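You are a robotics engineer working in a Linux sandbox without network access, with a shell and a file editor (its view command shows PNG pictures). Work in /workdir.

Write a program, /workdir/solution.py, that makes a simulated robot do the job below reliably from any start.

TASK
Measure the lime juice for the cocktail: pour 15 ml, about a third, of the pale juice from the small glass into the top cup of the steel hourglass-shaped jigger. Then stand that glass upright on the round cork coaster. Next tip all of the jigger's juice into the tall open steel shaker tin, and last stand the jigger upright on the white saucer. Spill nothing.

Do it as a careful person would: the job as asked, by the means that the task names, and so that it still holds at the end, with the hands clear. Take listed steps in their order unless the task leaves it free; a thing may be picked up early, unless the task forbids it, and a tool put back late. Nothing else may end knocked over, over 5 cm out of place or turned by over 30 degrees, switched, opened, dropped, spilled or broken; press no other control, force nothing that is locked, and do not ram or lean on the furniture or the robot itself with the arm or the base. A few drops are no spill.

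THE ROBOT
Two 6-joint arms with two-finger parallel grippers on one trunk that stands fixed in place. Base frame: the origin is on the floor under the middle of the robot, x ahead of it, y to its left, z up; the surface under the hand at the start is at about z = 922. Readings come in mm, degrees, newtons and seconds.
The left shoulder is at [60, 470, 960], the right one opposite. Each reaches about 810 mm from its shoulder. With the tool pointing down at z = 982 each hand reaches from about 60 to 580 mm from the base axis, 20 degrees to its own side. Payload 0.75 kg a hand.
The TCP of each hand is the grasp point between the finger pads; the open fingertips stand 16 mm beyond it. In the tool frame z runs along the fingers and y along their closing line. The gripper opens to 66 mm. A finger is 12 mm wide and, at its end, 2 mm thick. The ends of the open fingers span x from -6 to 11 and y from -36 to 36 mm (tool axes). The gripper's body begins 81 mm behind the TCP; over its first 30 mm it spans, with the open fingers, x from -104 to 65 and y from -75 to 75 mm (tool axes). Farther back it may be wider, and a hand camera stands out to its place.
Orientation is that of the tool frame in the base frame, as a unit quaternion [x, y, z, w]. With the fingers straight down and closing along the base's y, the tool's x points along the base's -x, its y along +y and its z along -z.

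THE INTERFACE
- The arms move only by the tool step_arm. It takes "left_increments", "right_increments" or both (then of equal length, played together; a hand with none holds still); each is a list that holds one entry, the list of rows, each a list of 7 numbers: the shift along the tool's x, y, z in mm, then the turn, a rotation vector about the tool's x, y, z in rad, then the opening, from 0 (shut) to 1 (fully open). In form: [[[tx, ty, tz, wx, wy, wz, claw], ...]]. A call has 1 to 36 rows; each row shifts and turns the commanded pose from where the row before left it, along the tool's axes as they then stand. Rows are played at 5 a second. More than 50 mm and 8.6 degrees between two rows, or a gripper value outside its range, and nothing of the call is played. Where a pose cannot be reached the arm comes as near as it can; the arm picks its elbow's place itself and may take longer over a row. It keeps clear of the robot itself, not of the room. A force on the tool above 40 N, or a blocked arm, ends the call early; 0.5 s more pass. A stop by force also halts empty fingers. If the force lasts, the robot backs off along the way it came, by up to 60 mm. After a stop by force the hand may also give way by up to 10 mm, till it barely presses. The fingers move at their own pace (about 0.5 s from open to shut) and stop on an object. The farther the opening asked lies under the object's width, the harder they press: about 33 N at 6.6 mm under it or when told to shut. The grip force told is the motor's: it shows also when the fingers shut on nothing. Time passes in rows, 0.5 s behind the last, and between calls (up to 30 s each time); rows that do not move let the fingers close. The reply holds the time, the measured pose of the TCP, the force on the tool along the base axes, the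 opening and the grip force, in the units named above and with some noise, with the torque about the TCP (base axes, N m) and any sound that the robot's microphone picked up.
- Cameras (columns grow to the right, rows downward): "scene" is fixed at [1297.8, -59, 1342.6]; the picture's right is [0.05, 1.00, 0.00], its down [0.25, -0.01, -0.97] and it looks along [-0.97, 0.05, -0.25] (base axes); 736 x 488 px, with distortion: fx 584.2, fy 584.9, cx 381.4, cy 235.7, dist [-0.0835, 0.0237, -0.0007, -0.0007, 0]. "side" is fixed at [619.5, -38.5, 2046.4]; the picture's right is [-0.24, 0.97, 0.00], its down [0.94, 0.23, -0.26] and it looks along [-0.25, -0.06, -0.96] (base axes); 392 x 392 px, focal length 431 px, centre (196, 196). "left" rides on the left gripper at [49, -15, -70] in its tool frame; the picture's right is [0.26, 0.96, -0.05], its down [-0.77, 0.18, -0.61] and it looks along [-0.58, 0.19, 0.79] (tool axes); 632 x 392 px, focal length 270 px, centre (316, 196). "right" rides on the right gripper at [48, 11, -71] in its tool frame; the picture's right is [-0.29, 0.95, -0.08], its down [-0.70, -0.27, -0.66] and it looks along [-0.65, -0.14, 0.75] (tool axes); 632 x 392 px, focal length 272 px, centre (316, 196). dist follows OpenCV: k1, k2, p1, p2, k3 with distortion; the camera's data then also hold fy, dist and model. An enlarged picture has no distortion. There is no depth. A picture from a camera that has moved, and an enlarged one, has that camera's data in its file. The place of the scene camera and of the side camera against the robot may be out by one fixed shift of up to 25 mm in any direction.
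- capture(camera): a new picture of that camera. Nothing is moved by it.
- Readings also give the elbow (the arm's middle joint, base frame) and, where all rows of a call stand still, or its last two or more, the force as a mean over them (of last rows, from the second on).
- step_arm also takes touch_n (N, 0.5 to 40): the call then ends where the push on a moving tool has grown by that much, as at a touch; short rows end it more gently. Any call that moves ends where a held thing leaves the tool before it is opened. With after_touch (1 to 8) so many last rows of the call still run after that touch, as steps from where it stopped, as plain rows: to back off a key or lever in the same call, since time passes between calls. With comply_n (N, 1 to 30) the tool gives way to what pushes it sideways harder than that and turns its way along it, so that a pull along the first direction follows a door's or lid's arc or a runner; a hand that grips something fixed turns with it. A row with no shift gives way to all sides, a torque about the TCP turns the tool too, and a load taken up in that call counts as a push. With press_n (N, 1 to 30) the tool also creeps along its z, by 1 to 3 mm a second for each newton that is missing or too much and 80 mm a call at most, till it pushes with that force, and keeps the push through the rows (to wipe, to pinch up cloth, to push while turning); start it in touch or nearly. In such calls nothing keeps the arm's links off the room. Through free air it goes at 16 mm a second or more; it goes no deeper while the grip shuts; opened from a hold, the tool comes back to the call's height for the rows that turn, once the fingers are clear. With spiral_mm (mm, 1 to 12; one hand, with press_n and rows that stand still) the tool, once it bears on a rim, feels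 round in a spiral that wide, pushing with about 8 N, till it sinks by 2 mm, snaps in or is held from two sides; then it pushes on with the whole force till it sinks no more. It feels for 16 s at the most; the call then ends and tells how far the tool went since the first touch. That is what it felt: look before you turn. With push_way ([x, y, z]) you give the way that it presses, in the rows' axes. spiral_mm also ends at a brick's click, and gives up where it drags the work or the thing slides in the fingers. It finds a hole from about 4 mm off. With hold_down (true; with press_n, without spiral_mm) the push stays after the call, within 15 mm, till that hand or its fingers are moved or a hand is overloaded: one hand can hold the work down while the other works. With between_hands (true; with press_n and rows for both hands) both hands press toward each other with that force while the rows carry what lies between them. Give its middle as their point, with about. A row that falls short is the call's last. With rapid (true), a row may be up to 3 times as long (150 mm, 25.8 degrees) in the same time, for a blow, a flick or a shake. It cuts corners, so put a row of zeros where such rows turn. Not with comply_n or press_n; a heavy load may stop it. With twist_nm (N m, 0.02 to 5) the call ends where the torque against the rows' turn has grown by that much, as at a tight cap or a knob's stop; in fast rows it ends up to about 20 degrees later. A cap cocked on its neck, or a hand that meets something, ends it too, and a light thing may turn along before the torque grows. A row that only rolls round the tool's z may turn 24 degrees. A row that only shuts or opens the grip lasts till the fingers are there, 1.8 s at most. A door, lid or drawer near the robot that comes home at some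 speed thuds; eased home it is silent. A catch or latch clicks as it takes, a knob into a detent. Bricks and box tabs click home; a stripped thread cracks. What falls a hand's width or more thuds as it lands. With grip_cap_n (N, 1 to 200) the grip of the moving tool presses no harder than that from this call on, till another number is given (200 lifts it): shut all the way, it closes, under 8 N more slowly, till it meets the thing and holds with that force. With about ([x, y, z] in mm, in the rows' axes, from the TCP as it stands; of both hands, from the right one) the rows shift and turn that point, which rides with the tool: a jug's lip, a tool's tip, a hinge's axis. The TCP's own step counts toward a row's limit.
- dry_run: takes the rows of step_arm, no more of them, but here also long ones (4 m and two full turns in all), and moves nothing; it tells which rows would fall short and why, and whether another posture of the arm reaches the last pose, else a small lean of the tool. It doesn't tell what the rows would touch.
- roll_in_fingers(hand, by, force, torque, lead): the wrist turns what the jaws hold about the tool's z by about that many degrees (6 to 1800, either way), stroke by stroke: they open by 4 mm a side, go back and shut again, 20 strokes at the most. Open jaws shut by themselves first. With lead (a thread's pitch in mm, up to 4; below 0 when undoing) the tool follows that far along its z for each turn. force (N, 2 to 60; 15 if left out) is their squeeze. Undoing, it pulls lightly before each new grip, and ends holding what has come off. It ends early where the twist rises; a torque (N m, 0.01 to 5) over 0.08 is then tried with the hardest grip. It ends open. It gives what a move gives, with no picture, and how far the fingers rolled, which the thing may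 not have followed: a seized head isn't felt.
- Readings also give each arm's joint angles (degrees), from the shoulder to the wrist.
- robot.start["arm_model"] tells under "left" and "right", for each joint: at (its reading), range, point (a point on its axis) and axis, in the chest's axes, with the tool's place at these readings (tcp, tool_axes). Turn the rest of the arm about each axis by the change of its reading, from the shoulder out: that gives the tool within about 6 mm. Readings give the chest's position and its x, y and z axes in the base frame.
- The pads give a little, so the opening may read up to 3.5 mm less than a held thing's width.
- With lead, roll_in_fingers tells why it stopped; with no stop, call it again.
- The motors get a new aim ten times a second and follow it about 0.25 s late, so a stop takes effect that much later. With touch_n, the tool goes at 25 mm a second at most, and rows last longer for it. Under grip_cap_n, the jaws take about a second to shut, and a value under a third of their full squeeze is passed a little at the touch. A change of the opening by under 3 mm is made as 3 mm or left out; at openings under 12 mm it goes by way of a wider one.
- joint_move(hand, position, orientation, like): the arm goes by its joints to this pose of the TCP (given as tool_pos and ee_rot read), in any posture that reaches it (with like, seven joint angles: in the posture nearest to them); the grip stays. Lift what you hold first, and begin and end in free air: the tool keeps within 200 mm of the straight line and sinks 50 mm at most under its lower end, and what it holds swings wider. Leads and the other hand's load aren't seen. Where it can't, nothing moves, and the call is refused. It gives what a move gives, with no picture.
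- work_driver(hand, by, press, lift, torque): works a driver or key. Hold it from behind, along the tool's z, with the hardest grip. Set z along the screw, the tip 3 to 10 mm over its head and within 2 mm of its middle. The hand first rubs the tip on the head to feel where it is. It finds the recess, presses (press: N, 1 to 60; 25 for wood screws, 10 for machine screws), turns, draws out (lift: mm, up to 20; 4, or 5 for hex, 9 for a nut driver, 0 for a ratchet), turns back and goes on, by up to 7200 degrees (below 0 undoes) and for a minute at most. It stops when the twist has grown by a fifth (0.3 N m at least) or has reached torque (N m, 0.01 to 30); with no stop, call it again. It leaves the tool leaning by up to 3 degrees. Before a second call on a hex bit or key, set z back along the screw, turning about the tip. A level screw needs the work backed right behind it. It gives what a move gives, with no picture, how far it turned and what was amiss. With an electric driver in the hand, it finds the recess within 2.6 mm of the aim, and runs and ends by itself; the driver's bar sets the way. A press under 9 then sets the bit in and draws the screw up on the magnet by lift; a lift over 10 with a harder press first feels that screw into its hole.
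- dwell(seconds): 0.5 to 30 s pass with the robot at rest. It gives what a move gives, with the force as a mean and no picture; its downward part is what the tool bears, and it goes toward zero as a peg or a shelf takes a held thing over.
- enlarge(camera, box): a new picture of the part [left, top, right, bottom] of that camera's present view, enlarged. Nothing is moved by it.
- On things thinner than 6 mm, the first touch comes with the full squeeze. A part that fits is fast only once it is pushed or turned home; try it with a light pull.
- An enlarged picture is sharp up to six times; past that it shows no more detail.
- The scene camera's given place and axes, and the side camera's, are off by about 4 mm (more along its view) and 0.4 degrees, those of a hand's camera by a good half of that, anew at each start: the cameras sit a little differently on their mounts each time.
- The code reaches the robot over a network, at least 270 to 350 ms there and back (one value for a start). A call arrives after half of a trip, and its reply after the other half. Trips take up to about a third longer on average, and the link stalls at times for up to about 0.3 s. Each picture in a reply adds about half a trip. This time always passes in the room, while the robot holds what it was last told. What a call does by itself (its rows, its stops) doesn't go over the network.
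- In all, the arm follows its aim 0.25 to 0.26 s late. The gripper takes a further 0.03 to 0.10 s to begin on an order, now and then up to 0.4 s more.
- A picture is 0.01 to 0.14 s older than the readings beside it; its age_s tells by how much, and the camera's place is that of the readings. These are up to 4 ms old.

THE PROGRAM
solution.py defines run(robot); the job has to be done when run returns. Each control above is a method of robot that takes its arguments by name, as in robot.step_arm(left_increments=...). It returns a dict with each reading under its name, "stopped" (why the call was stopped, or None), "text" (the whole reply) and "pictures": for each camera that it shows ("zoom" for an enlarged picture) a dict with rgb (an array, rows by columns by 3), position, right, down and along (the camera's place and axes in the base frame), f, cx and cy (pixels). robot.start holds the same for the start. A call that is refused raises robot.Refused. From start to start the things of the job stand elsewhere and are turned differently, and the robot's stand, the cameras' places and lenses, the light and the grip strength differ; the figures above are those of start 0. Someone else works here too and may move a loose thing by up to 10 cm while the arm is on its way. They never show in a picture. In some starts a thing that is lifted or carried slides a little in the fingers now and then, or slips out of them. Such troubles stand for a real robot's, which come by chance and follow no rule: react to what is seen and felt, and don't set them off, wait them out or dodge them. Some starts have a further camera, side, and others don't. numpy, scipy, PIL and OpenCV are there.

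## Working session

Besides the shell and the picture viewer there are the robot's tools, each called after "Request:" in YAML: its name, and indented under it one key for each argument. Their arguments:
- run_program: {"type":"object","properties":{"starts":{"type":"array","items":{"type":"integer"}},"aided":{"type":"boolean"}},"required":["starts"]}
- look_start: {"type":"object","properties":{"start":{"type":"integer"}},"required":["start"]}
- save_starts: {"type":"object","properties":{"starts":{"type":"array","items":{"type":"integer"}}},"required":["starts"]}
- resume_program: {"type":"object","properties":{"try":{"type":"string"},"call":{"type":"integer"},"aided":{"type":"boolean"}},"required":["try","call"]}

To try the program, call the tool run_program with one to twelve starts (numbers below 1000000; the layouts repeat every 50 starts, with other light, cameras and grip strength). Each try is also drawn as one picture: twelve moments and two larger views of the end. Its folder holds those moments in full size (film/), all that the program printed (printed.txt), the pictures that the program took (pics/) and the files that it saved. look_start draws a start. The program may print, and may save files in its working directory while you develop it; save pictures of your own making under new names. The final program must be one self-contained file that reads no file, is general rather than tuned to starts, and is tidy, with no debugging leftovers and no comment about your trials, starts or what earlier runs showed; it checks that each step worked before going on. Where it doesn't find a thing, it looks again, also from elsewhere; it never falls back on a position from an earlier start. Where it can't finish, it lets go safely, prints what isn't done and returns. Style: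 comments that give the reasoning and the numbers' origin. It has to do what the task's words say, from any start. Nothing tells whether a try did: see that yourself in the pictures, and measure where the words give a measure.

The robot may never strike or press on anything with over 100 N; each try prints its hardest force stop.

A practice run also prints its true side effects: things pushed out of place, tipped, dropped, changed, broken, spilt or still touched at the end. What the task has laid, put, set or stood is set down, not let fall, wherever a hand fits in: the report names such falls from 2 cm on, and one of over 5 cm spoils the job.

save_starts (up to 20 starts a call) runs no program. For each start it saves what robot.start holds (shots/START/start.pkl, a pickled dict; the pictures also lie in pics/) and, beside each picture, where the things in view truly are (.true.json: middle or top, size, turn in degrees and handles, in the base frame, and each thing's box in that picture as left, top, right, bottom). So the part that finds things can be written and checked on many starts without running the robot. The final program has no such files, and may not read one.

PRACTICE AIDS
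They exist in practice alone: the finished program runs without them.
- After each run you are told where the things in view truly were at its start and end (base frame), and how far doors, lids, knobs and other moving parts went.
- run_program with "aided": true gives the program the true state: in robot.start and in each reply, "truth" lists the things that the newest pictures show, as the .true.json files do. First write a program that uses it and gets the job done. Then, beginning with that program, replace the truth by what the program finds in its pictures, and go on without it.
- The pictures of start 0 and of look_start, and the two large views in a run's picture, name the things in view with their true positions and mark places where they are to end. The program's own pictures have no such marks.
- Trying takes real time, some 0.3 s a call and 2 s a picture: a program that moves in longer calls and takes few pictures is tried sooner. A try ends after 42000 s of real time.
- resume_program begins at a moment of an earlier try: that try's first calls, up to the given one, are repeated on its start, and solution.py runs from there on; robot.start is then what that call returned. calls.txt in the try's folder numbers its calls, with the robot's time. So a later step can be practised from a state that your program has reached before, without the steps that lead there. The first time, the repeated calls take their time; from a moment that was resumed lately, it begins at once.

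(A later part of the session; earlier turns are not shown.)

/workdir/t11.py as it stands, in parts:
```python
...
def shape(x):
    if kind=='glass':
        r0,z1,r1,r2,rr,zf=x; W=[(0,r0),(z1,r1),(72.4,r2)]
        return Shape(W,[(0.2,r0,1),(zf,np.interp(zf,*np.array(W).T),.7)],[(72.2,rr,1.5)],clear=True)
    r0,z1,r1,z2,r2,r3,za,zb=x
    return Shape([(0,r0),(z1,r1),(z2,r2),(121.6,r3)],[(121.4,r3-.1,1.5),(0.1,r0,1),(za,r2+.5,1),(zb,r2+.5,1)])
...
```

View /workdir/pics/m.jpg

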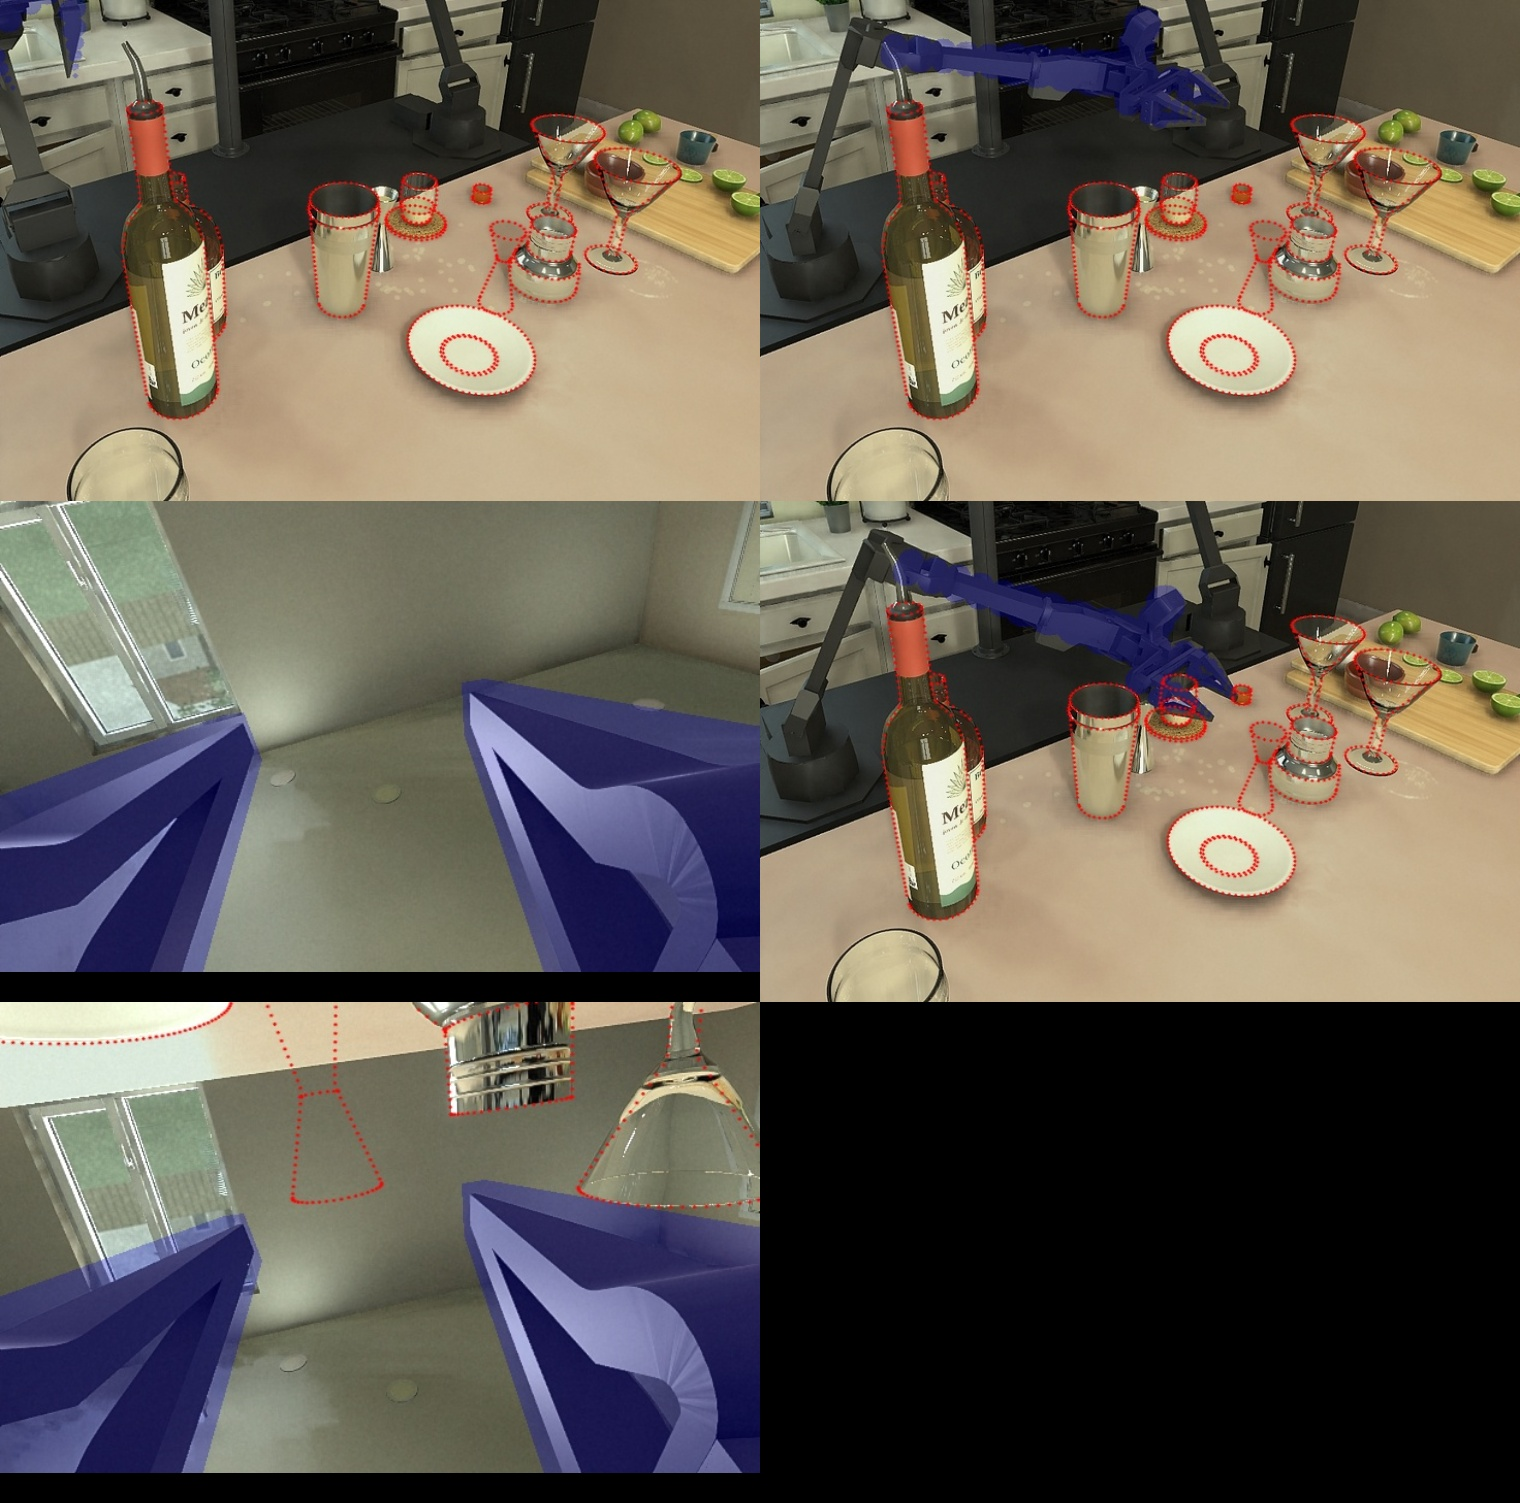

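```bash
cd /workdir; sed -n 208,226p runs/044_start86/log.txt | cut -c1-200; grep -n "^\[[0-9]*\] \(jigger\|tin\|saucer\)" runs/044_start86/log.txt; cat parts/20_vision.py
```

```text
[103]   errors [-0.4  0.1 -0.   0.7 -0.1  1.9 -3.2 -0.7 -4.8] last misfit [-0.1 -0.4  0.2 -0.1 -0.   0.2]
[103] look right glass tool [-0.4 -0.8 -0.7] [-0.   0.  -0.1] shares [0.5 0.4]
[103]    v071_look
[104] glass level 25.60 peak 107.05
[105] route right 200 0.49
[105]    v073_look
[122] leg jigger 7.05 (0, 1) right Hold(pitch=40, height=74, width=17) take 0.59 pour 1.10 put 5.35 [ 623.1 -114.   911.6]
[122] FAKE take jigger [55.8 75.4  0. ]
[123] route right 200 1.25
[123]   track jigger -0.01 found 44.73 [111.  -3.   0.] MOVED
[124]   track jigger 0.18 found 43.59 [0. 0. 0.] 
[124]   errors [-0.5 -0.9  0.7  0.8 -0.2  1.4 -3.9  2.9 -5.1] last misfit [ 0.6 -0.4 -0.8  0.8 -0.3  0.5]
[124] look right jigger tool [-3.2 -0.5  3.5] [-0.  -0.3  0.3] shares [ 0.3 -0. ]
[124]    v074_look
[124] TROUBLE the jigger has been moved
[124]    v076_look
[125] route right 200 0.00
[125]    v077_look
[142] leg jigger 8.56 (0, 1) right Hold(pitch=16, height=74, width=17) take 1.75 pour 0.09 put 6.72 [ 623.1 -114.   911.6]
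7:[41] saucer [ 623.2 -113.8  905.6] 1.01 0.72
9:[41] tin [ 447.9 -179.6  905.6] 1.01 0.55
17:[41] jigger [407.2 -76.3 905.6] 1.00 0.35

# ---------------------------------------------------------------------------------------------
# Matching outlines to pictures
# ---------------------------------------------------------------------------------------------

def stated_camera(picture):
    axes = np.c_[picture["right"], picture["down"], picture["along"]]
    return Frame(picture["position"], Rotation.from_matrix(axes).as_matrix())


def joined(parts):
    """One picture from enlargements that run from its upper left to its lower right."""
    first, last = parts[0], parts[-1]

    def placing(part):
        k = first["f"] / part["f"]
        return np.array([[k, 0, first["cx"] - 0.5 - k * (part["cx"] - 0.5)],
                         [0, k, first["cy"] - 0.5 - k * (part["cy"] - 0.5)]])

    width, height = (int(v + 0.5) for v in placing(last) @ (*last["rgb"].shape[1::-1], 1))
    rgb = np.zeros((height, width, 3), np.uint8)
    for part in parts:
        cv2.warpAffine(part["rgb"], placing(part), (width, height), rgb, cv2.INTER_LINEAR,
                       cv2.BORDER_TRANSPARENT)
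    return dict(first, rgb=rgb)


def yellowness(rgb):
    """About 0 for grey and 0.3 for cork, in light and in shade."""
    return np.log(rgb + np.float32(20)) @ np.float32((0.3, 0.7, -1))


def edge_field(image, shown, softness):
    """The edges' directions as doubled angles, so that the sense of a contrast doesn't matter.

    Strength is taken against the neighbourhood and the grain: a faint glass rim then counts as
    much as a black bottle's side, in any light. The third layer tells what is not masked.
    """
    soft = cv2.GaussianBlur(image, (0, 0), softness)
    gx, gy = (np.atleast_3d(cv2.Scharr(soft, -1, *way)) / 32 for way in ((1, 0), (0, 1)))
    xx, yy, xy = (gx * gx).sum(2), (gy * gy).sum(2), (gx * gy).sum(2)
    energy = xx + yy
    grain = 12 * np.percentile(energy, 25) + 0.01
    scale = energy / 2 + cv2.GaussianBlur(energy, (0, 0), 2.5) + grain
    return np.dstack([xx - yy, 2 * xy, scale]) * (shown / scale)[..., None]


class View:
    """A picture without distortion, and the frame of its camera (right, down, along)."""

    def __init__(self, picture, camera):
        self.rgb, self.f, self.camera = picture["rgb"], picture["f"], camera
        self.centre = np.array([picture["cx"], picture["cy"]]) - 0.5
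        self.size = np.array(self.rgb.shape[1::-1])
        self.shown = np.ones(self.rgb.shape[:2], np.uint8)
        self.edges, self.reduced = {}, {}

    def coarse(self, point):
        """The view at about 1.2 mm a pixel near the point, which suits a search in 3 mm steps."""
        k = 2 ** (np.clip(np.round(2 * np.log2(length(point - self.camera.p) / 1.2 / self.f)),
                          -4, 0) / 2)
        if k < 1 and k not in self.reduced:
            rgb, shown = (cv2.resize(image, None, fx=k, fy=k, interpolation=cv2.INTER_AREA)
                          for image in (self.rgb, self.shown))
            cx, cy = k * (self.centre + 0.5)
            self.reduced[k] = View(dict(rgb=rgb, f=k * self.f, cx=cx, cy=cy), self.camera)
            self.reduced[k].shown = shown
        return self.reduced.get(k, self)

    def project(self, points):
        d = self.camera.local(points)
        return self.centre + self.f * d[..., :2] / np.maximum(d[..., 2:], 1)

    def mask(self, hulls=(), balls=()):
        """Blank out convex bodies, each given by its corners, and balls (x, y, z, radius)."""
        for corners in hulls:
            hull = cv2.convexHull(self.project(corners).astype(np.int32))
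            cv2.fillConvexPoly(self.shown, hull, 0)
        for ball in balls:
            depth = self.camera.local(ball[:3])[2]
            if depth > 2 * ball[3]:
                middle = tuple(int(v) for v in self.project(ball[:3]))
                cv2.circle(self.shown, middle, int(ball[3] * self.f / depth), 0, -1)

    @staticmethod
    def read(image, pixels):
        pixels = pixels.astype(np.float32)
        return cv2.remap(image, pixels[..., 0], pixels[..., 1], cv2.INTER_LINEAR)

    def field(self, by_hue, blur=0):
        if (by_hue, blur) not in self.edges:
            if blur:
                field = cv2.GaussianBlur(self.field(by_hue), (0, 0), blur)
            elif by_hue:
                field = edge_field(12 * yellowness(self.rgb), self.shown, 1.4)
            else:
                field = edge_field(np.sqrt(self.rgb + np.float32(10)), self.shown, 0.7)
            self.edges[by_hue, blur] = field
        return self.edges[by_hue, blur]

    def agreement(self, pixels, normals, by_hue=False, blur=0):
        """For rows of pixels: about 1 on an edge across the normal, and 1 where not masked."""
        cosine, sine, shown = np.moveaxis(self.read(self.field(by_hue, blur), pixels), -1, 0)
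        u, v = normals.T
        return cosine * (u * u - v * v) + sine * (2 * u * v), shown

    def normals(self, points, tangents):
        along = self.project(points + tangents / 2) - self.project(points - tangents / 2)
        return unit(along)[:, ::-1] * (1, -1)

    def trace(self, thing, others=(), step=None):
        """Points of the thing's outline that the others leave in sight, normals and weights."""
        eye = self.camera.p
        step = step or max(2.5, 5 * length(thing.p - eye) / self.f)
        points, tangents, weights = thing.outline(eye, step)
        seen = self.camera.local(points)[:, 2] > 10
        for other in others:
            if other is not thing and not other.shape.clear:
                seen &= ~other.hides(points, eye)
        points, tangents = points[seen], tangents[seen]
        foreshortening = length(np.cross(tangents, unit(points - eye)))
        return points, self.normals(points, tangents), weights[seen] * foreshortening

    def match(self, thing, others=(), shifts=ORIGIN[None], blur=0.8, step=5.0):
        """For each shift of the thing: mm of its outline that lie on edges, and mm in sight."""
        points, normals, weights = self.trace(thing, others, step)
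        if not len(points):
            return np.zeros((2, len(shifts)))
        pixels = self.project(points + shifts[:, None])
        return np.array(self.agreement(pixels, normals, thing.by_hue, blur)) @ weights * step


def coarse(views, thing):
    return [view.coarse(thing.axis_point(0.5)) for view in views]


def evidence(views, thing, others=(), shifts=ORIGIN[None], blur=0.8, clutter=0.2):
    """Above 0 where the pictures speak for the thing: clutter alone matches up to a fifth."""
    matched, in_sight = sum(view.match(thing, others, shifts, blur) for view in views)
    return matched - clutter * in_sight


def matched_share(views, thing, others=()):
    """The share of the outline in sight that lies on edges; None if under 60 mm are in sight."""
    matched, in_sight = sum(view.match(thing, others) for view in views)[:, 0]
    return matched / in_sight if in_sight > 60 else None


class Freedom:
    """One unknown of a fit. It shifts, turns or grows some frames; 1 is its expected size."""

    def __init__(self, frames, shift=ORIGIN, turn=ORIGIN, grow=0.0, centre=None):
        self.frames, self.shift, self.turn, self.grow = frames, shift, turn, grow
        self.pivot = ORIGIN if centre is None else frames[0].local(centre)

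    def motion(self, points):
        arm = points - self.frames[0](self.pivot)
        return self.shift + np.cross(self.turn, arm) + self.grow * arm

    def apply(self, amount):
        centre = self.frames[0](self.pivot)
        for frame in self.frames:
            frame.move(amount * self.shift, amount * self.turn, centre)
            if self.grow:
                frame.size *= 1 + amount * self.grow


def shifts_of(frames, mm, axes=AXES):
    return [Freedom(frames, shift=mm * axis) for axis in axes]


def turns_of(frames, degrees, centre=None, axes=AXES):
    return [Freedom(frames, turn=np.radians(degrees) * axis, centre=centre) for axis in axes]


def fit(views, things, freedoms, others=(), reaches=(6, 4, 2.5, 1.5, 1.2)):
    """Use the freedoms to draw the things' outlines on to the edges near them.

    Each round looks along the outlines' normals over a shorter reach (in pixels, or in half mm
    where that is more) and weighs every edge that it meets, so stray ones do little harm.
    """
    used = np.zeros(len(freedoms))
    steps = np.linspace(-3, 3, 49)
    for reach in reaches:
        rows = []
        for view in views:
            for thing in things:
                points, normals, weights = view.trace(thing, others)
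                if len(points) < 5:
                    continue
                pixels = view.project(points)
                span = reach * max(1, view.f / 2 / length(points.mean(0) - view.camera.p))
                slopes = np.zeros((len(points), len(freedoms)))
                for k, freedom in enumerate(freedoms):
                    sense = (thing in freedom.frames) - (view.camera in freedom.frames)
                    if sense:
                        moved = view.project(points + 0.01 * sense * freedom.motion(points))
                        slopes[:, k] = ((moved - pixels) * normals).sum(1) / (0.01 * span)
                found, _ = view.agreement(pixels + span * steps[:, None, None] * normals, normals,
                                          thing.by_hue)
                rows.append((slopes, np.maximum(found.T, 0) ** 3, weights))
        if not rows:
            return
        slopes, edges, weights = map(np.concatenate, zip(*rows))
        change = np.zeros(len(freedoms))
        for width in np.geomspace(1, 0.5, 10):
            pull = edges * np.exp(-0.5 * ((steps - (slopes @ change)[:, None]) / width) ** 2)
            aim, strength = pull @ steps / (pull.sum(1) + 1e-9), pull.max(1)
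            weight = 0.5 * weights * strength / (strength + 0.15) / width ** 2
            change = np.linalg.solve(slopes.T @ (slopes * weight[:, None]) + np.eye(len(change)),
                                     slopes.T @ (weight * aim) - used)
        used += change
        for freedom, amount in zip(freedoms, change):
            freedom.apply(amount)


def swing_camera(view, things, degrees, centre):
    """Turn a camera about a centre, by up to so many degrees, to where it best sees the things."""
    points, normals, weights = map(np.concatenate,
                                   zip(*(view.trace(thing, things, 12) for thing in things)))
    pixels = view.project(points)
    near = (abs(pixels - view.size / 2) < 0.6 * view.size).all(1)
    if not near.any():
        return
    points, normals, weights, pixels = points[near], normals[near], weights[near], pixels[near]
    slopes = np.array([(view.project(points - 0.001 * np.cross(axis, points - centre)) - pixels)
                       / 0.001 for axis in view.camera.R.T], np.float32)
    angles = np.radians(np.linspace(-degrees, degrees, 29))
    turns = grid(angles, angles, angles[::2]).astype(np.float32)
    blur = round(max(2.0, 0.7 * view.f * (angles[1] - angles[0])), 1)
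    pixels, normals = np.float32([pixels, normals])
    found = [view.agreement(pixels + np.tensordot(some, slopes, 1), normals, blur=blur)[0] @ weights
             for some in np.split(turns, len(angles))]
    view.camera.move(ORIGIN, view.camera.R @ turns[np.argmax(found)], centre)
```

```bash
cd /workdir; cat parts/25_survey.py; cat t36.py t37.py
```

```text
# ---------------------------------------------------------------------------------------------
# Finding the things
# ---------------------------------------------------------------------------------------------

COUNTER_Z = 922.0  # as told; the survey finds the true height
# The part of the counter that an arm can get at or brush against, in squares of 60 mm.
PATCHES = grid(np.arange(270, 830, 60), np.arange(-630, 631, 60))
IN_PATCH = grid(np.arange(-30, 30, 3), np.arange(-30, 30, 3), [0])


def evidence_map(views, kind, z, patches=PATCHES, others=(), clutter=0.2):
    """Places all over the patches, and the evidence for a thing of that kind at each."""
    things = [Thing(kind, (x, y, z)) for x, y in patches]
    found = [evidence(views, thing, others, IN_PATCH, 1.2, clutter) for thing in things]
    return np.concatenate([thing.p + IN_PATCH for thing in things]), np.concatenate(found)


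def overlaps(kind, places, thing):
    """Where a thing of that kind would stand in the given thing, by more than 5 mm."""
    a, b = SHAPES[kind], thing.shape
    z = np.linspace(0, min(a.height, b.height), 12)
    least = (np.interp(z, a.z, a.r) + np.interp(z, b.z, b.r)).max()
    return length(places - thing.p) < least - 5


def find_things(views, z):
    """The likeliest layout: the surest things are placed first and keep the others out."""
    maps = {kind: evidence_map(views, kind, z) for kind in SHAPES}
    things, missing = [], list(ON_COUNTER)
    while missing:
        kind = max(missing, key=lambda k: maps[k][1].max())
        places, found = maps[kind]
        if found.max() < 10:
            break
        missing.remove(kind)
        things.append(Thing(kind, places[found.argmax()]))
        for other, (places, found) in maps.items():
            found[overlaps(other, places, things[-1])] = -np.inf
    return things


class Doubt:
    """How far a camera's stated place may be out, and the point that it swings about."""

    def __init__(self, mm, degrees, swing, pivot=ORIGIN):
        self.mm, self.degrees, self.swing, self.pivot = mm, degrees, swing, pivot

    def freedoms(self, camera, load=None):
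        frames = [camera, load] if load else [camera]
        return shifts_of(frames, self.mm) + turns_of(frames, self.degrees, camera(self.pivot))

    def align(self, view, things):
        """Bring the view's camera into line with things whose places are taken as known."""
        stated = Frame(view.camera.p, view.camera.R)
        if self.swing:
            swing_camera(view, things, self.swing, view.camera(self.pivot))
        if self.degrees < 0.5:
            # A camera that is well aimed but out of place: make a shift of the swing.
            middle = np.mean([thing.p for thing in things], 0)
            shift = middle - stated(view.camera.local(middle))
            view.camera.p, view.camera.R = stated.p + shift, stated.R
        fit([view], things, self.freedoms(view.camera), things)


def adjust(doubts, things):
    """Fit the things' places and sizes, the counter's height and all cameras to each other."""
    freedoms = shifts_of(things, 15, [Z])
    for view, doubt in doubts.items():
        freedoms += doubt.freedoms(view.camera)
    for thing in things:
        # Glass bends the light at its edges, which would make it seem 2% larger than it is.
        grow = 0.001 if thing.shape.clear else 0.02
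        freedoms += shifts_of([thing], 5, (X, Y)) + [Freedom([thing], grow=grow)]
    fit(list(doubts), things, freedoms, things)


def find_layout(doubts):
    """The things on the counter, and how many of the job's show clearly.

    Each view is out by its doubt, so one alone gives a first guess and the others are brought into
    line with that. Other views and heights are tried till all things of the job show clearly.
    """
    views = list(doubts)
    stated = [(view.camera.p, view.camera.R) for view in views]
    layouts = [((0, 0), [], stated)]
    for z, first in [(COUNTER_Z + dz, view) for dz in (0, -20, 20) for view in views]:
        for view, place in zip(views, stated):
            view.camera.p, view.camera.R = place
        guess = find_things([first], z)[:7]
        if len(guess) < 3:
            continue
        for view in views:
            if view is not first:
                doubts[view].align(view, guess)
        adjust(doubts, guess)
        agreeing = {view: doubts[view] for view in views
                    if sum(evidence([view], thing, guess) for thing in guess) > 100}
        LOG("guess", z, views.index(first), [t.kind[:3] for t in guess], np.ravel([sum(evidence([view], thing, guess) for thing in guess) for view in views]))  #D
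        if len(agreeing) < 2:
            continue
        things = find_things(list(agreeing), guess[0].p[2])
        for view, place in zip(views, stated):
            if view not in agreeing:
                view.camera.p, view.camera.R = place
                doubts[view].align(view, things)
        adjust(doubts, things)
        clear = sum((matched_share(views, thing, things) or 0) > 0.3
                    for thing in things if thing.kind in OF_THE_JOB)
        layouts.append(((clear, sum(evidence(views, thing, things)[0] for thing in things)),
                        things, [(view.camera.p, view.camera.R) for view in views]))
        LOG("layout", layouts[-1][0])  #D
        if clear == len(OF_THE_JOB):
            break
    (clear, _), things, places = max(layouts, key=lambda layout: layout[0])
    # The first guess has passed its camera's error on to all: take out what they have in common.
    common = np.mean([p - stated_p for (p, _), (stated_p, _) in zip(places, stated)], 0)
    for view, (p, R) in zip(views, places):
        view.camera.p, view.camera.R = p - common, R
    for thing in things:
        thing.p -= common
    return things, clear
"displace the believed place of the subject in recorded looks; does track find it, what does shows say"
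from dev import *
import re
LOG=lambda *a:None
import dev; dev.LOG=LOG
dev.CL=eval(os.environ["CL"])
from multiprocessing import Pool
def groups(run):
    out=[];subj=None
    L=open(run+'/log.txt').read().split('\n'); n=0
    for i,l in enumerate(L):
        m=re.search(r'look (left|right) (\w+) tool.*shares \[(.*)\]',l)
        if m: subj=m.group(2); n=len(m.group(3).split())
        m=re.search(r'v(\d+)_look',l)
        if m and subj:
            k=int(m.group(1)); out.append((subj,[f'{run}/v{j:03d}_look.pkl' for j in range(k,k+n)])); subj=None
    return out
def work(g):
    subj,fs=g; views=[load(f) for f in fs]; T=views[0].things; th=views[0].D[subj]
    z=np.median([t.p[2] for t in T])
    if th.p[2]>z+7 or th.tilt>0.01: return None
    c=Counter.__new__(Counter); c.things=T; held=[t for t in T if t.p[2]>z+7 or t.tilt>.01]
    class A: pass
    c.arms={}
    for i,h in enumerate(held): a=A(); a.load=h; c.arms[i]=a
    def stats():
        vs=coarse(views,th); m=np.array([v.match(th,T)[:,0] for v in vs]); return m
    true=th.p.copy(); res=[(0,0,stats())]; rng=np.random.default_rng(len(fs[0])+int(fs[0][-12:-9]))
    for k in range(3):
        while True:
            a=rng.uniform(0,6.3); d=rng.uniform(15,100); p=true+d*np.array([np.cos(a),np.sin(a),0])
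            if not any(overlaps(th.kind,p,o) for o in c.standing if o is not th and abs(o.p[2]-p[2])<3): break
        th.p=p.copy(); fit(views,[th],shifts_of([th],2,(X,Y)),T); null=stats(); e0=length(th.p-true)
        th.p=p.copy(); c.track(views,th) and c.track(views,th); fit(views,[th],shifts_of([th],2,(X,Y)),T)
        res.append((e0,length(th.p-true),null,stats()))
    return subj,fs[0],res
if __name__=='__main__':
    G=[g for r in sys.argv[1:] for d in sorted(glob.glob(f'runs/{r}*')) for g in groups(d)[::2]]
    with Pool(4) as P: R=[r for r in P.map(work,G,1) if r]
    pickle.dump(R,open('/tmp/t36.pkl','wb')); print(len(R))
import pickle,numpy as np
np.set_printoptions(linewidth=200,suppress=True,precision=2)
R=pickle.load(open('/tmp/t36.pkl','rb'))
def sh(m): return m[:,0].sum()/max(m[:,1].sum(),1)
def ev(m): return (m[:,0]-.2*m[:,1])
T=[r[2][0][2] for r in R]; N=[x[2] for r in R for x in r[2][1:] if x[0]>8]
for name,f in (('share',sh),('sum ev',lambda m:ev(m).sum()),('max ev',lambda m:ev(m).max())):
    print(name,'true',np.sort([f(m) for m in T])[:10],'null',np.sort([f(m) for m in N])[-12:],len(N))
for s,f,res in R:
    for x in res[1:]:
        if x[1]>3: print(s,f[5:-9],round(x[0]),round(x[1]),'share',round(sh(x[3]),2),ev(x[3]).round(),'true',round(sh(res[0][2]),2),ev(res[0][2]).round())
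```

```bash
cd /workdir; for s in 85; do d=runs/044_start$s; cat $d/printed.txt | cut -c1-220; grep -nE "FAKE|TROUBLE|leg|put|route|POURED|width|lower|track|STOP|pour" $d/log.txt | cut -c1-200 | head -42; tail -3 $d/moves.txt | cut -c1-220; sed -n 3,18p $d/log.txt | cut -c1-100; done
```

```text
Trying again: the glass has been moved.
Trying again: the jigger has been moved.
Trying again: the left arm has no free way.
Trying again: the left arm has no free way.
Trying again: the left arm has no free way.
Trying again: the left arm has no free way.
Trying again: the left arm has no free way.
Trying again: the left arm has no free way.
Trying again: the left arm has no free way.
Giving up: the coaster is not where it was.
Not done: stand the glass on the coaster; tip the jigger into the tin; stand the jigger on the saucer.
18:[49] route right 200 0.00
22:[51] route right 200 0.00
23:[52] route left 200 0.00
25:[60] leg glass 1.85 (0, 1) left Hold(pitch=35, height=36, width=58) take 0.77 pour 0.79 put 0.30 [471.2 189.5 920.3]
26:[60] FAKE take glass [ 26.7 -13.8   0. ]
27:[61] route left 200 0.18
28:[62]   track glass -0.05 found 172.15 [-27.  15.   0.] MOVED
32:[62] TROUBLE the glass has been moved
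34:[64] route left 200 0.00
36:[71] leg glass 1.85 (0, 1) left Hold(pitch=35, height=36, width=58) take 0.77 pour 0.79 put 0.30 [471.2 189.5 920.3]
37:[72] route left 200 0.19
48:[76] width 57.30 58.05 slope 0.00
54:[77] FAKE bring_to jigger [-42.1   6.6   0. ]
55:[77] pour 0.49 [-170.   40.   21.   19.]
58:[81] route left 900 3.03
60:[81]   track jigger 0.01 found 92.12 [36.  0.  0.] MOVED
66:[82] TROUBLE the jigger has been moved
68:[83]   track jigger 0.25 found 64.28 [0. 0. 0.] 
73:[84] pour 1.85 [-20. -40.  21.  23.]
74:[87] route left 900 inf
75:[87] TROUBLE the left arm has no free way
77:[88]   track jigger 0.26 found 66.72 [0. 0. 0.] 
82:[89] put 2.84 -108.00 0.00
83:[91] route left 900 inf
84:[91] TROUBLE the left arm has no free way
86:[92]   track jigger 0.26 found 66.39 [0. 0. 0.] 
91:[93] put 2.83 -108.00 0.00
92:[95] route left 900 inf
93:[95] TROUBLE the left arm has no free way
95:[96]   track jigger 0.26 found 69.00 [0. 0. 0.] 
100:[97] put 2.83 -108.00 0.00
101:[99] route left 900 inf
102:[99] TROUBLE the left arm has no free way
104:[100]   track jigger 0.27 found 70.85 [0. 0. 0.] 
106:[101]   track jigger 0.27 found 70.85 [0. 0. 0.] 
111:[102] put 2.73 -104.00 0.00
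112:[104] route left 900 inf
113:[104] TROUBLE the left arm has no free way
115:[105]   track jigger 0.27 found 71.69 [0. 0. 0.] 
120:[106] put 2.73 -104.00 0.00
121:[108] route left 900 inf
122:[108] TROUBLE the left arm has no free way
t519 l n4 tcp [482.3  79.1 957.6] q [-28.  29.  84. -63.  52.  90.] lag [ 0.3  1.8  0.4  0.7  0.1 -0.1] F [-1.3, 1.5, -5.6] w 65.9 0.1  
t523 l n15 tcp [ 476.5  146.5 1016.9] q [-21.  19.  88. -60.  62.  89.] lag [ 0.   2.6 -0.1  0.7  0.5 -0.1] F [1.0, -2.1, -8.7] w 65.9 0.1  
t532 l n20 tcp [ 263.5  470.3 1261.2] q [  2. -31.  80.  -4. 110.  -2.] lag [ 0.6  1.1  0.2 -0.2 -0.2  0.6] F [3.4, 2.6, -5.3] w 65.9 0.1  
[47] glass level 31.20 peak 103.45
[47]   errors [-0.2 -0.  -0.1  2.7 -0.8  3.   0.3 -4.   0.4] last misfit [-0.  0. -0. -0.  0. -0.]
[48]   errors [-0.7  0.2 -0.   2.9 -0.9  2.6 -0.5  0.3  3.2] last misfit [ 0.  0. -0. -0. -0.  0.]
[48]   errors [-1.1  0.6 -0.1  3.5 -1.1  2.4 -2.2  1.2  3.8] last misfit [ 0.  -0.   0.  -0.1  0.  -
[48] saucer [646.6  53.  914.3] 1.00 0.66
[48] coaster [470.4 190.  914.3] 1.01 0.84
[48] tin [ 612.1 -156.6  914.3] 1.00 0.59
[48] shaker lid [668.  190.2 914.3] 1.01 0.43
[48] martini glass [576.7 364.3 914.3] 1.00 0.49
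[48] liqueur bottle [ 445.  -197.4  914.3] 1.01 0.60
[48] bottle cap [497.2 300.4 914.3] 0.95 0.73
[48] mezcal bottle [ 607.9 -269.9  914.3] 0.99 0.58
[48] glass [393.1 -54.8 914.3] 1.00 0.54
[48] jigger [405.1  56.7 914.3] 0.99 0.48
[48] martini glass [730.6 349.5 914.3] 1.00 0.41
[49] route right 200 0.00
```

```bash
cd /workdir; d=runs/044_start85; sed -n 54,82p $d/log.txt | cut -c1-200; grep -n " l n" $d/moves.txt | sed -n 22,40p | cut -c1-170; tail -25 $d/log.txt | cut -c1-180
```

```text
[77] FAKE bring_to jigger [-42.1   6.6   0. ]
[77] pour 0.49 [-170.   40.   21.   19.]
[78]   via [379. -51.  22. -12.] [345. -98.  24. -25.] [466. -95.  24. -42.] [539. -84.  24. -72.] [483.  30.  24. -89.] [ 475.   68.   24. -113.] [ 443.   78.  136. -110.]
[81]   via [379. -51.  22. -12.] [382. -93.  24. -14.] [407. -91.  24. -20.] [488. -81.  24. -33.] [565. -63.  24. -63.] [502.  -5.  24. -81.] [488.  46.  24. -90.] [ 443.   78.  136. -110.]
[81] route left 900 3.03
[81]   load 3 [-2.2  1.  -6.2] 0.00 SLID
[81]   track jigger 0.01 found 92.12 [36.  0.  0.] MOVED
[82]   load 3 [ 3.2 -0.2 -1.2] 0.00 SLID
[82]   errors [-1.1  0.7 -0.7  3.6 -0.7  2.3 -0.2  0.9  1.4] last misfit [-0.2  0.1  0.1  0.2 -0.  -0. ]
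[82] look left glass tool [ 0.2  0.9 -1.2] [-0.   0.1  0.1] shares [0.7 0.2 0.1]
[82]   grip [ 6.1 -1.  32. ] [  0. -35.] tilt 0.50 [0.7 0.2 0.1]
[82]    v030_look
[82] TROUBLE the jigger has been moved
[83]   load 3 [-0.1 -0.2  0.3] 0.00 
[83]   track jigger 0.25 found 64.28 [0. 0. 0.] 
[84]   errors [-1.1  0.9 -0.8  3.5 -0.7  2.2  1.   1.5  2.9] last misfit [-0.3  0.   0.1  0.1 -0.1  0. ]
[84] look left glass tool [1.2 0.3 0.5] [-0.   0.1  0. ] shares [0.7 0.2 0. ]
[84]   grip [ 5.8 -0.8 32.2] [ -0. -35.] tilt 0.47 [0.7 0.2 0. ]
[84]    v033_look
[84] pour 1.85 [-20. -40.  21.  23.]
[87] route left 900 inf
[87] TROUBLE the left arm has no free way
[88]   load 3 [-0.   0.   0.1] 0.00 
[88]   track jigger 0.26 found 66.72 [0. 0. 0.] 
[88]   errors [-1.2  0.8 -0.7  3.5 -0.7  2.2  1.3  1.4  3.4] last misfit [-0.3  0.   0.   0.  -0.1  0. ]
[88] look left glass tool [-0.1  0.   0.3] [0.  0.1 0. ] shares [0.7 0.2 0. ]
[88]   grip [ 5.8 -0.9 32.2] [ -0. -35.] tilt 0.52 [0.7 0.2 0. ]
[88]    v036_look
[89] put 2.84 -108.00 0.00
25:t190 l n4 tcp [502.7  -1.2 972.2] q [-36.  37.  68. -58.  46.  72.] lag [-0.1  1.8 -0.2  0.7  0.   0. ] F [10.8, -8.7, 0.9] w 55.2 32.7  
26:t198 l n4 tcp [502.8  -1.2 972.2] q [-36.  37.  68. -58.  46.  72.] lag [-0.1  1.8 -0.2  0.7  0.   0. ] F [10.1, -7.3, 0.8] w 55.2 32.8  
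27:t207 l n4 tcp [502.9  -1.  972.2] q [-36.  37.  68. -58.  46.  72.] lag [-0.1  1.8 -0.2  0.7  0.   0. ] F [9.3, -7.2, 1.1] w 55.2 33.1  
28:t215 l n4 tcp [502.9  -1.  971.8] q [-36.  37.  68. -58.  46.  72.] lag [-0.1  1.8 -0.1  0.6 -0.   0.1] F [11.3, -9.8, 0.2] w 55.2 32.7  
29:t222 l n4 tcp [501.9  -0.1 969. ] q [-36.  37.  68. -58.  46.  72.] lag [-0.1  1.8  0.2  0.5  0.1  0.1] F [13.6, -11.0, -0.5] w 55.2 32.5  
30:t225 l n8 tcp [498.6  16.3 990.6] q [-34.  33.  71. -56.  48.  71.] lag [-0.1  2.9  0.4  0.1 -0.4  0.4] F [20.0, -14.6, -4.1] w 55.2 32.9  
31:t233 l n13 tcp [488.3  38.5 979.6] q [-29.  41.  58. -59.  72.  86.] lag [ 0.3  3.   0.7  0.5 -0.   0. ] F [0.3, 1.0, -9.3] w 55.2 32.6  
32:t239 l n7 tcp [486.2  23.8 964.9] q [-31.  43.  58. -60.  70.  87.] lag [ 0.4  0.4 -0.1  0.9  0.3 -0.2] F [3.1, -1.1, 4.9] w 55.2 33.0  
33:t241 l n6 tcp [485.   24.  952.2] q [-31.  44.  59. -60.  69.  89.] lag [ 0.3  0.5 -0.2  1.1  0.5 -0.1] F [4.5, -1.5, 4.1] w 55.2 32.9  
34:t242 l n2 tcp [484.6  24.2 947.1] q [-31.  44.  60. -60.  68.  89.] lag [ 0.2  0.4 -0.   0.7  0.2 -0. ] F [-10.5, 6.7, 3.2] w 55.2 32.7  
35:t244 l n2 tcp [484.6  24.2 947.1] q [-31.  44.  60. -60.  68.  89.] lag [ 0.2  0.2 -0.4  0.9  0.5 -0.6] F [-16.2, 10.1, 3.5] w 55.2 32.9  
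36:t245 l n2 tcp [485.   23.7 947. ] q [-31.  44.  60. -61.  68.  90.] lag [ 0.3  0.1 -0.8  0.7  0.8 -0.5] F [-6.5, 6.4, 7.3] w 55.2 33.1  
37:t246 l n2 tcp [485.1  23.2 946.7] q [-31.  44.  60. -61.  68.  91.] lag [ 0.3 -0.2 -0.8  0.5  0.8 -0.5] F [-4.8, 3.8, 9.0] w 55.2 33.3  
38:t248 l n3 tcp [485.7  22.8 946.6] q [-31.  44.  60. -61.  68.  91.] lag [ 0.1  1.8  0.1  0.4 -0.  -0. ] F [-13.3, 6.9, -5.5] w 55.2 32.3  
39:t250 l n4 tcp [485.8  23.2 947.3] q [-31.  44.  60. -61.  68.  90.] lag [ 0.1  1.9 -0.3  0.7  0.3 -0.4] F [-12.1, 6.1, -3.9] w 65.9 0.1  
40:t254 l n15 tcp [502.6  91.  999. ] q [-24.  37.  62. -59.  77.  90.] lag [-0.1  2.9  0.   0.2 -0.3  0.2] F [14.4, -7.9, -4.0] w 65.9 0.0  
41:t263 l n22 tcp [ 261.3  474.3 1260.2] q [  2. -31.  81.  -4. 111.  -1.] lag [ 0.7  1.1 -0.4 -0.6  0.1  0.8] F [7.2, -2.0, 10.9] w 65.9 0.0  
42:t277 l n17 tcp [ 490.7  202.9 1101.7] q [-16.  22.  62. -45.  89.  65.] lag [ 0.3  0.2  0.6  0.4 -0.1  0. ] F [-18.9, 5.2, -8.8] w 65.9 0.2  
43:t282 l n9 tcp [505.7  93.2 999. ] q [-23.  41.  55. -59.  82.  90.] lag [ 0.3  0.4  0.3  0.7  0.4 -0.1] F [-20.1, 9.7, -1.4] w 65.9 0.1  
[160]   load 3 [ 0.1  0.  -0. ] 0.00 
[160]   track coaster -0.04 found 407.39 [63. 15.  0.] MOVED
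[160]   load 3 [ 0. -0. -0.] 0.00 
[161]   errors [-1.3  0.4 -0.1  3.6 -0.8  2.1  2.5  1.8  2.7] last misfit [ 0.1 -0.6 -0.2  0.   0.2 -0. ]
[161] look left coaster tool [-0.1  1.6  1.1] [-0.  0.  0.] shares [0.9 0.7 0.2]
[161]   grip [ 1.9  0.1 40.5] [  0. -35.] tilt 0.91 [0.7 0.6 0.3]
[161]    v130_look
[161] TROUBLE the coaster is not where it was
[161] put 2.19 -88.00 0.00
[162]   via [393. 184.  33. -20.] [415. 185.  87. -16.] [452. 200. 136. -37.] [479.  97.  34. -88.]
[162] route left 200 0.94
[163]   load 3 [2.6 0.9 1.2] -3.12 SLID
[163]   load 3 [-0.5  0.6  0.5] 0.00 
[164]   errors [-1.2  0.6 -0.4  3.5 -0.8  2.2  1.8  1.3  3.8] last misfit [-0.  -0.1 -0.4 -0.1 -0.   0. ]
[164] look left glass tool [ 0.5 -0.7  0.4] [-0. -0.  0.] shares [0.5 0.4 0.1]
[164]   grip [ 1.8 -1.4 43.2] [  0.  -38.1] tilt 2.85 [0.5 0.4 0.1]
[164]    v133_look
[164] lower [-2.6 -7.7 -8.  -8.2 -8.7]
[164] lowered [ 4.8 -2.3  0.3] 1.20
[164]    
[165]   errors [-1.3  0.6 -0.4  3.6 -0.8  2.1  2.3  1.1  2.7] last misfit [-0.3  0.2  0.   0.1 -0.   0. ]
[165] look left glass tool [ 0.5 -0.5 -0.9] [-0. -0. -0.] shares [0.8 0.4 0.4]
[165]    v136_look
[166] glass level 25.20 peak 110.11
[167] route left 200 0.00
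```

```bash
cd /workdir; d=runs/044_start84; head -5 $d/printed.txt | cut -c1-220; grep -nE "FAKE|TROUBLE|leg|put|route|POURED|width|lower|track|STOP|pour|via|load|grip" $d/log.txt | cut -c1-200 | head -42;  sed -n 3,18p $d/log.txt | grep -v errors| cut -c1-100; grep -n -B9 -A4 "left the" $d/moves.txt | cut -c1-260 | head -30
```

```text
Trying again: the glass has been moved.
Trying again: the left arm was stopped: stopped in row 9 (left hand): the held thing left the tool; the commanded pose is now the measured one.
Trying again: the glass is not where it was.
Trying again: the glass is not where it was.
Trying again: the glass is not where it was.
18:[46] route right 200 0.32
22:[48] route right 200 0.22
24:[55] leg glass 2.40 (0, 1) left Hold(pitch=35, height=36, width=58) take 1.31 pour 0.79 put 0.30 [458.3 373.3 922.9]
25:[55] FAKE take glass [  6.5 -83.9   0. ]
26:[57] route left 200 0.22
27:[57]   track glass 0.06 found 375.31 [-6. 84.  0.] MOVED
31:[58] TROUBLE the glass has been moved
33:[59] route left 200 0.00
35:[66] leg glass 2.34 (0, 1) left Hold(pitch=35, height=36, width=58) take 1.25 pour 0.79 put 0.30 [458.5 373.3 922.9]
36:[67] route left 200 0.96
47:[70] width 58.00 58.01 slope 0.00
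48:[70]   load 3 [ 0.8 -0.2  2.8] 0.00 SLID
49:[71]   load 3 [-0.1 -0.   0.1] 0.00 
52:[71]   grip [-2.   0.3 38.2] [  0. -35.] tilt 0.51 [0.4 0.6 0.2]
54:[71] FAKE bring_to jigger [-32.2 -12.3   0. ]
55:[72] pour 0.32 [-130.   40.   21.   19.]
56:[73]   via [394. 124.  24.  48.] [363. 114.  24.   9.] [439.  31.  93. -29.] [370. 164. 167. -51.] [426. 218. 188. -64.] [428. 263. 135. -70.]
57:[75]   via [394. 124.  24.  48.] [389. 100. 105.  25.] [372. 127. 150.  15.] [379. 185. 164.  10.] [402. 190. 174.  -9.] [428. 263. 135. -70.]
58:[75] route left 900 0.71
59:[75] STOP/SOUND 153.60 stopped in row 9 (left hand): the held thing left the tool; the commanded pose is now the measured one []
60:[75] TROUBLE the left arm was stopped: stopped in row 9 (left hand): the held thing left the tool; the commanded pose is now the measured one
61:[76]   track glass -0.05 found 61.27 [75. -6.  0.] MOVED
62:[76]   track jigger -0.02 found 159.71 [33. 12.  0.] MOVED
63:[76]   track glass 0.20 found 60.26 [0. 0. 0.] 
65:[77] route left 200 0.02
66:[77]   track glass 0.21 found 62.58 [-3.  6.  0.] 
68:[83] leg glass 1.88 (0, 1) left Hold(pitch=35, height=36, width=58) take 0.79 pour 0.79 put 0.30 [458.5 373.3 922.9]
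69:[84] route left 200 0.19
70:[85]   track glass 0.19 found 53.72 [-117.  -69.    0.] 
74:[86]   track glass 0.20 found 53.33 [-117. -120.    0.] 
78:[87]   track glass 0.08 found 60.68 [-135.  -60.    0.] MOVED
82:[88] TROUBLE the glass is not where it was
83:[88]   track glass 0.07 found 66.14 [138.  63.   0.] MOVED
84:[88]   track glass 0.20 found 65.56 [0. 0. 0.] 
86:[89] route left 200 0.00
87:[90]   track glass 0.19 found 56.42 [0. 6. 0.] 
89:[96] leg glass 1.89 (0, 1) left Hold(pitch=35, height=36, width=58) take 0.79 pour 0.79 put 0.31 [458.5 373.2 922.9]
90:[97] route left 200 0.19
91:[98]   track glass 0.20 found 53.52 [0. 3. 0.] 
95:[99]   track glass 0.19 found 53.82 [0. 3. 0.] 
99:[100]   track glass 0.09 found 50.91 [-135.  -60.    0.] MOVED
103:[100] TROUBLE the glass is not where it was
[45] glass level 31.00 peak 153.68
[45] saucer [725.5 137.5 916.9] 1.00 0.66
[45] tin [525.7 190.8 916.9] 0.99 0.63
[45] coaster [457.9 373.8 916.9] 0.99 0.82
[45] mezcal bottle [ 526.5 -158.3  916.9] 0.99 0.57
[45] glass [405.5 134.8 916.9] 1.00 0.58
[45] bottle cap [491.5 460.3 916.9] 0.96 0.73
[45] martini glass [699.7 479.8 916.9] 1.00 0.43
[45] jigger [409.1 216.4 916.9] 0.99 0.45
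[45] liqueur bottle [438.  -67.2 916.9] 0.99 0.50
[45] shaker lid [665.5 354.4 916.9] 0.99 0.34
[45] martini glass [558.3 530.8 916.9] 1.00 0.34
[46] route right 200 0.32
15-t128 l n6 tcp [384.6 110.3 976.9] q [ -65.   40.   60.   48.  106. -113.] lag [-0.1  3.1 -1.3 -0.2  0.6  0.8] F [11.1, -25.3, 0.7] w 66.1 0.0  
16-t131 l n9 tcp [405.6 134.7 954.2] q [ -62.   39.   68.   48.   99. -115.] lag [ 0.   2.7 -0.5 -0.3  0.1  0.7] F [11.3, -22.5, -1.5] w 66.1 0.0  
17-t133 l n4 tcp [404.9 132.6 956.6] q [ -62.   39.   68.   48.  100. -115.] lag [ 0.2  0.5  0.4 -0.3 -0.1  0.5] F [-8.6, 18.4, -0.9] w 66.1 0.1  
18-t134 l n4 tcp [404.2 133.4 955.9] q [ -62.   39.   68.   48.  100. -115.] lag [ 0.1  0.4 -0.6 -0.2 -0.  -0.1] F [2.7, -4.2, 6.2] w 66.1 0.0  
19-t136 l n4 tcp [404.  132.6 952.7] q [ -62.   39.   68.   48.  100. -115.] lag [ 0.1  0.7  0.2 -0.1  0.3  0.5] F [-8.8, 17.9, -0.9] w 66.1 0.0  
20-t138 l n4 tcp [404.4 133.1 954.3] q [ -62.   39.   68.   48.   99. -116.] lag [ 0.2  2.8 -0.6 -0.5  0.2  0.2] F [8.5, -18.3, -3.6] w 66.1 0.1  
21-t139 l n4 tcp [404.6 133.9 953.9] q [ -62.   39.   68.   48.   99. -116.] lag [ 0.1  1.6  0.  -0.  -0.2  0.1] F [1.3, -1.0, -3.1] w 60.9 0.0  
22-t141 l n4 tcp [404.4 133.7 953.9] q [ -62.   39.   68.   48.   99. -116.] lag [ 0.1  1.8 -0.  -0.1 -0.1 -0. ] F [2.7, -3.3, -0.3] w 58.0 32.9  
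23-t143 l n8 tcp [394.3 121.8 978.9] q [ -64.   38.   64.   48.  103. -113.] lag [ 0.2  2.8  0.4 -0.3 -0.2 -0.2] F [-1.5, 4.8, -9.3] w 58.0 33.2  
24:t154 l n12 tcp [ 377.   115.7 1085.5] q [-67.  18.  77.  53.  88. -91.] lag [0. 1. 0. 0. 0. 0.] F [-4.9, 10.9, -5.3] w 0.0 23.8 stopped in row 9 (left hand): the held thing left the tool; the commanded pose is now the measured one 
25-t155 l n4 tcp [ 377.1  115.8 1085.5] q [-67.  18.  77.  53.  88. -91.] lag [ 0.   1.2  0.1 -0.  -0.1 -0.1] F [2.9, -3.0, 1.3] w 0.0 23.9  
26-t158 l n8 tcp [ 376.6  115.3 1115.8] q [-67.  18.  71.  53.  92. -87.] lag [ 0.1  2.5  0.2  0.3  0.1 -0. ] F [-0.5, 3.8, -8.6] w 0.0 23.4  
27-t159 l n4 tcp [ 376.2  115.1 1115.4] q [-67.  18.  71.  52.  92. -86.] lag [0.1 1.3 0.1 0.  0.1 0.1] F [-5.2, 10.9, -7.1] w 65.8 0.0  
28-t163 l n15 tcp [ 311.7   90.6 1165.5] q [-76.  21.  58.  54. 105. -82.] lag [ 0.3  0.5  0.4 -0.3 -0.1 -0.5] F [-4.7, 22.0, -12.1] w 65.8 0.0  
```

```bash
cd /workdir/runs/044_start84; ls film | head -20; grep -n "v0[23][0-9]_look" log.txt | head; sed -n 47,66p log.txt | grep -n "v0" ; grep -n "step_arm" calls.txt | sed -n 22,26p | cut -c1-300
```

```text
00_0s.png
01_25s.png
02_75s.png
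03_110s.png
04_131s.png
05_163s.png
06_209s.png
07_247s.png
08_301s.png
09_353s.png
10_414s.png
11_477s.png
42:[68]    v021_look
45:[69]    v024_look
53:[71]    v027_look
64:[76]    v030_look
67:[78]    v032_look
73:[85]    v034_look
77:[86]    v037_look
7:[71]    v027_look
18:[76]    v030_look
59:59 140.8 s step_arm
60:60 143.2 s step_arm
64:64 153.6 s step_arm
65:65 155.3 s step_arm
66:66 157.7 s step_arm
```

```bash
cd /workdir/runs/044_start84; cat > /workdir/mo.py <<'E'
import cv2,numpy as np,glob,sys
W=int(sys.argv[1]); C=int(sys.argv[2]); fs=sys.argv[3:]
ims=[cv2.imread(f) for f in fs]
ims=[cv2.resize(i,(W,int(W*i.shape[0]/i.shape[1])),interpolation=cv2.INTER_AREA) for i in ims]
H=max(i.shape[0] for i in ims)
ims=[np.pad(i,((0,H-i.shape[0]),(0,0),(0,0))) for i in ims]
while len(ims)%C: ims.append(ims[0]*0)
cv2.imwrite('/workdir/pics/m.jpg',np.vstack([np.hstack(ims[i:i+C]) for i in range(0,len(ims),C)]))
E
python3 /workdir/mo.py 600 2 v028_look.jpg v029_look.jpg v031_look.jpg v033_look.jpg
```

```text
(no output)
```

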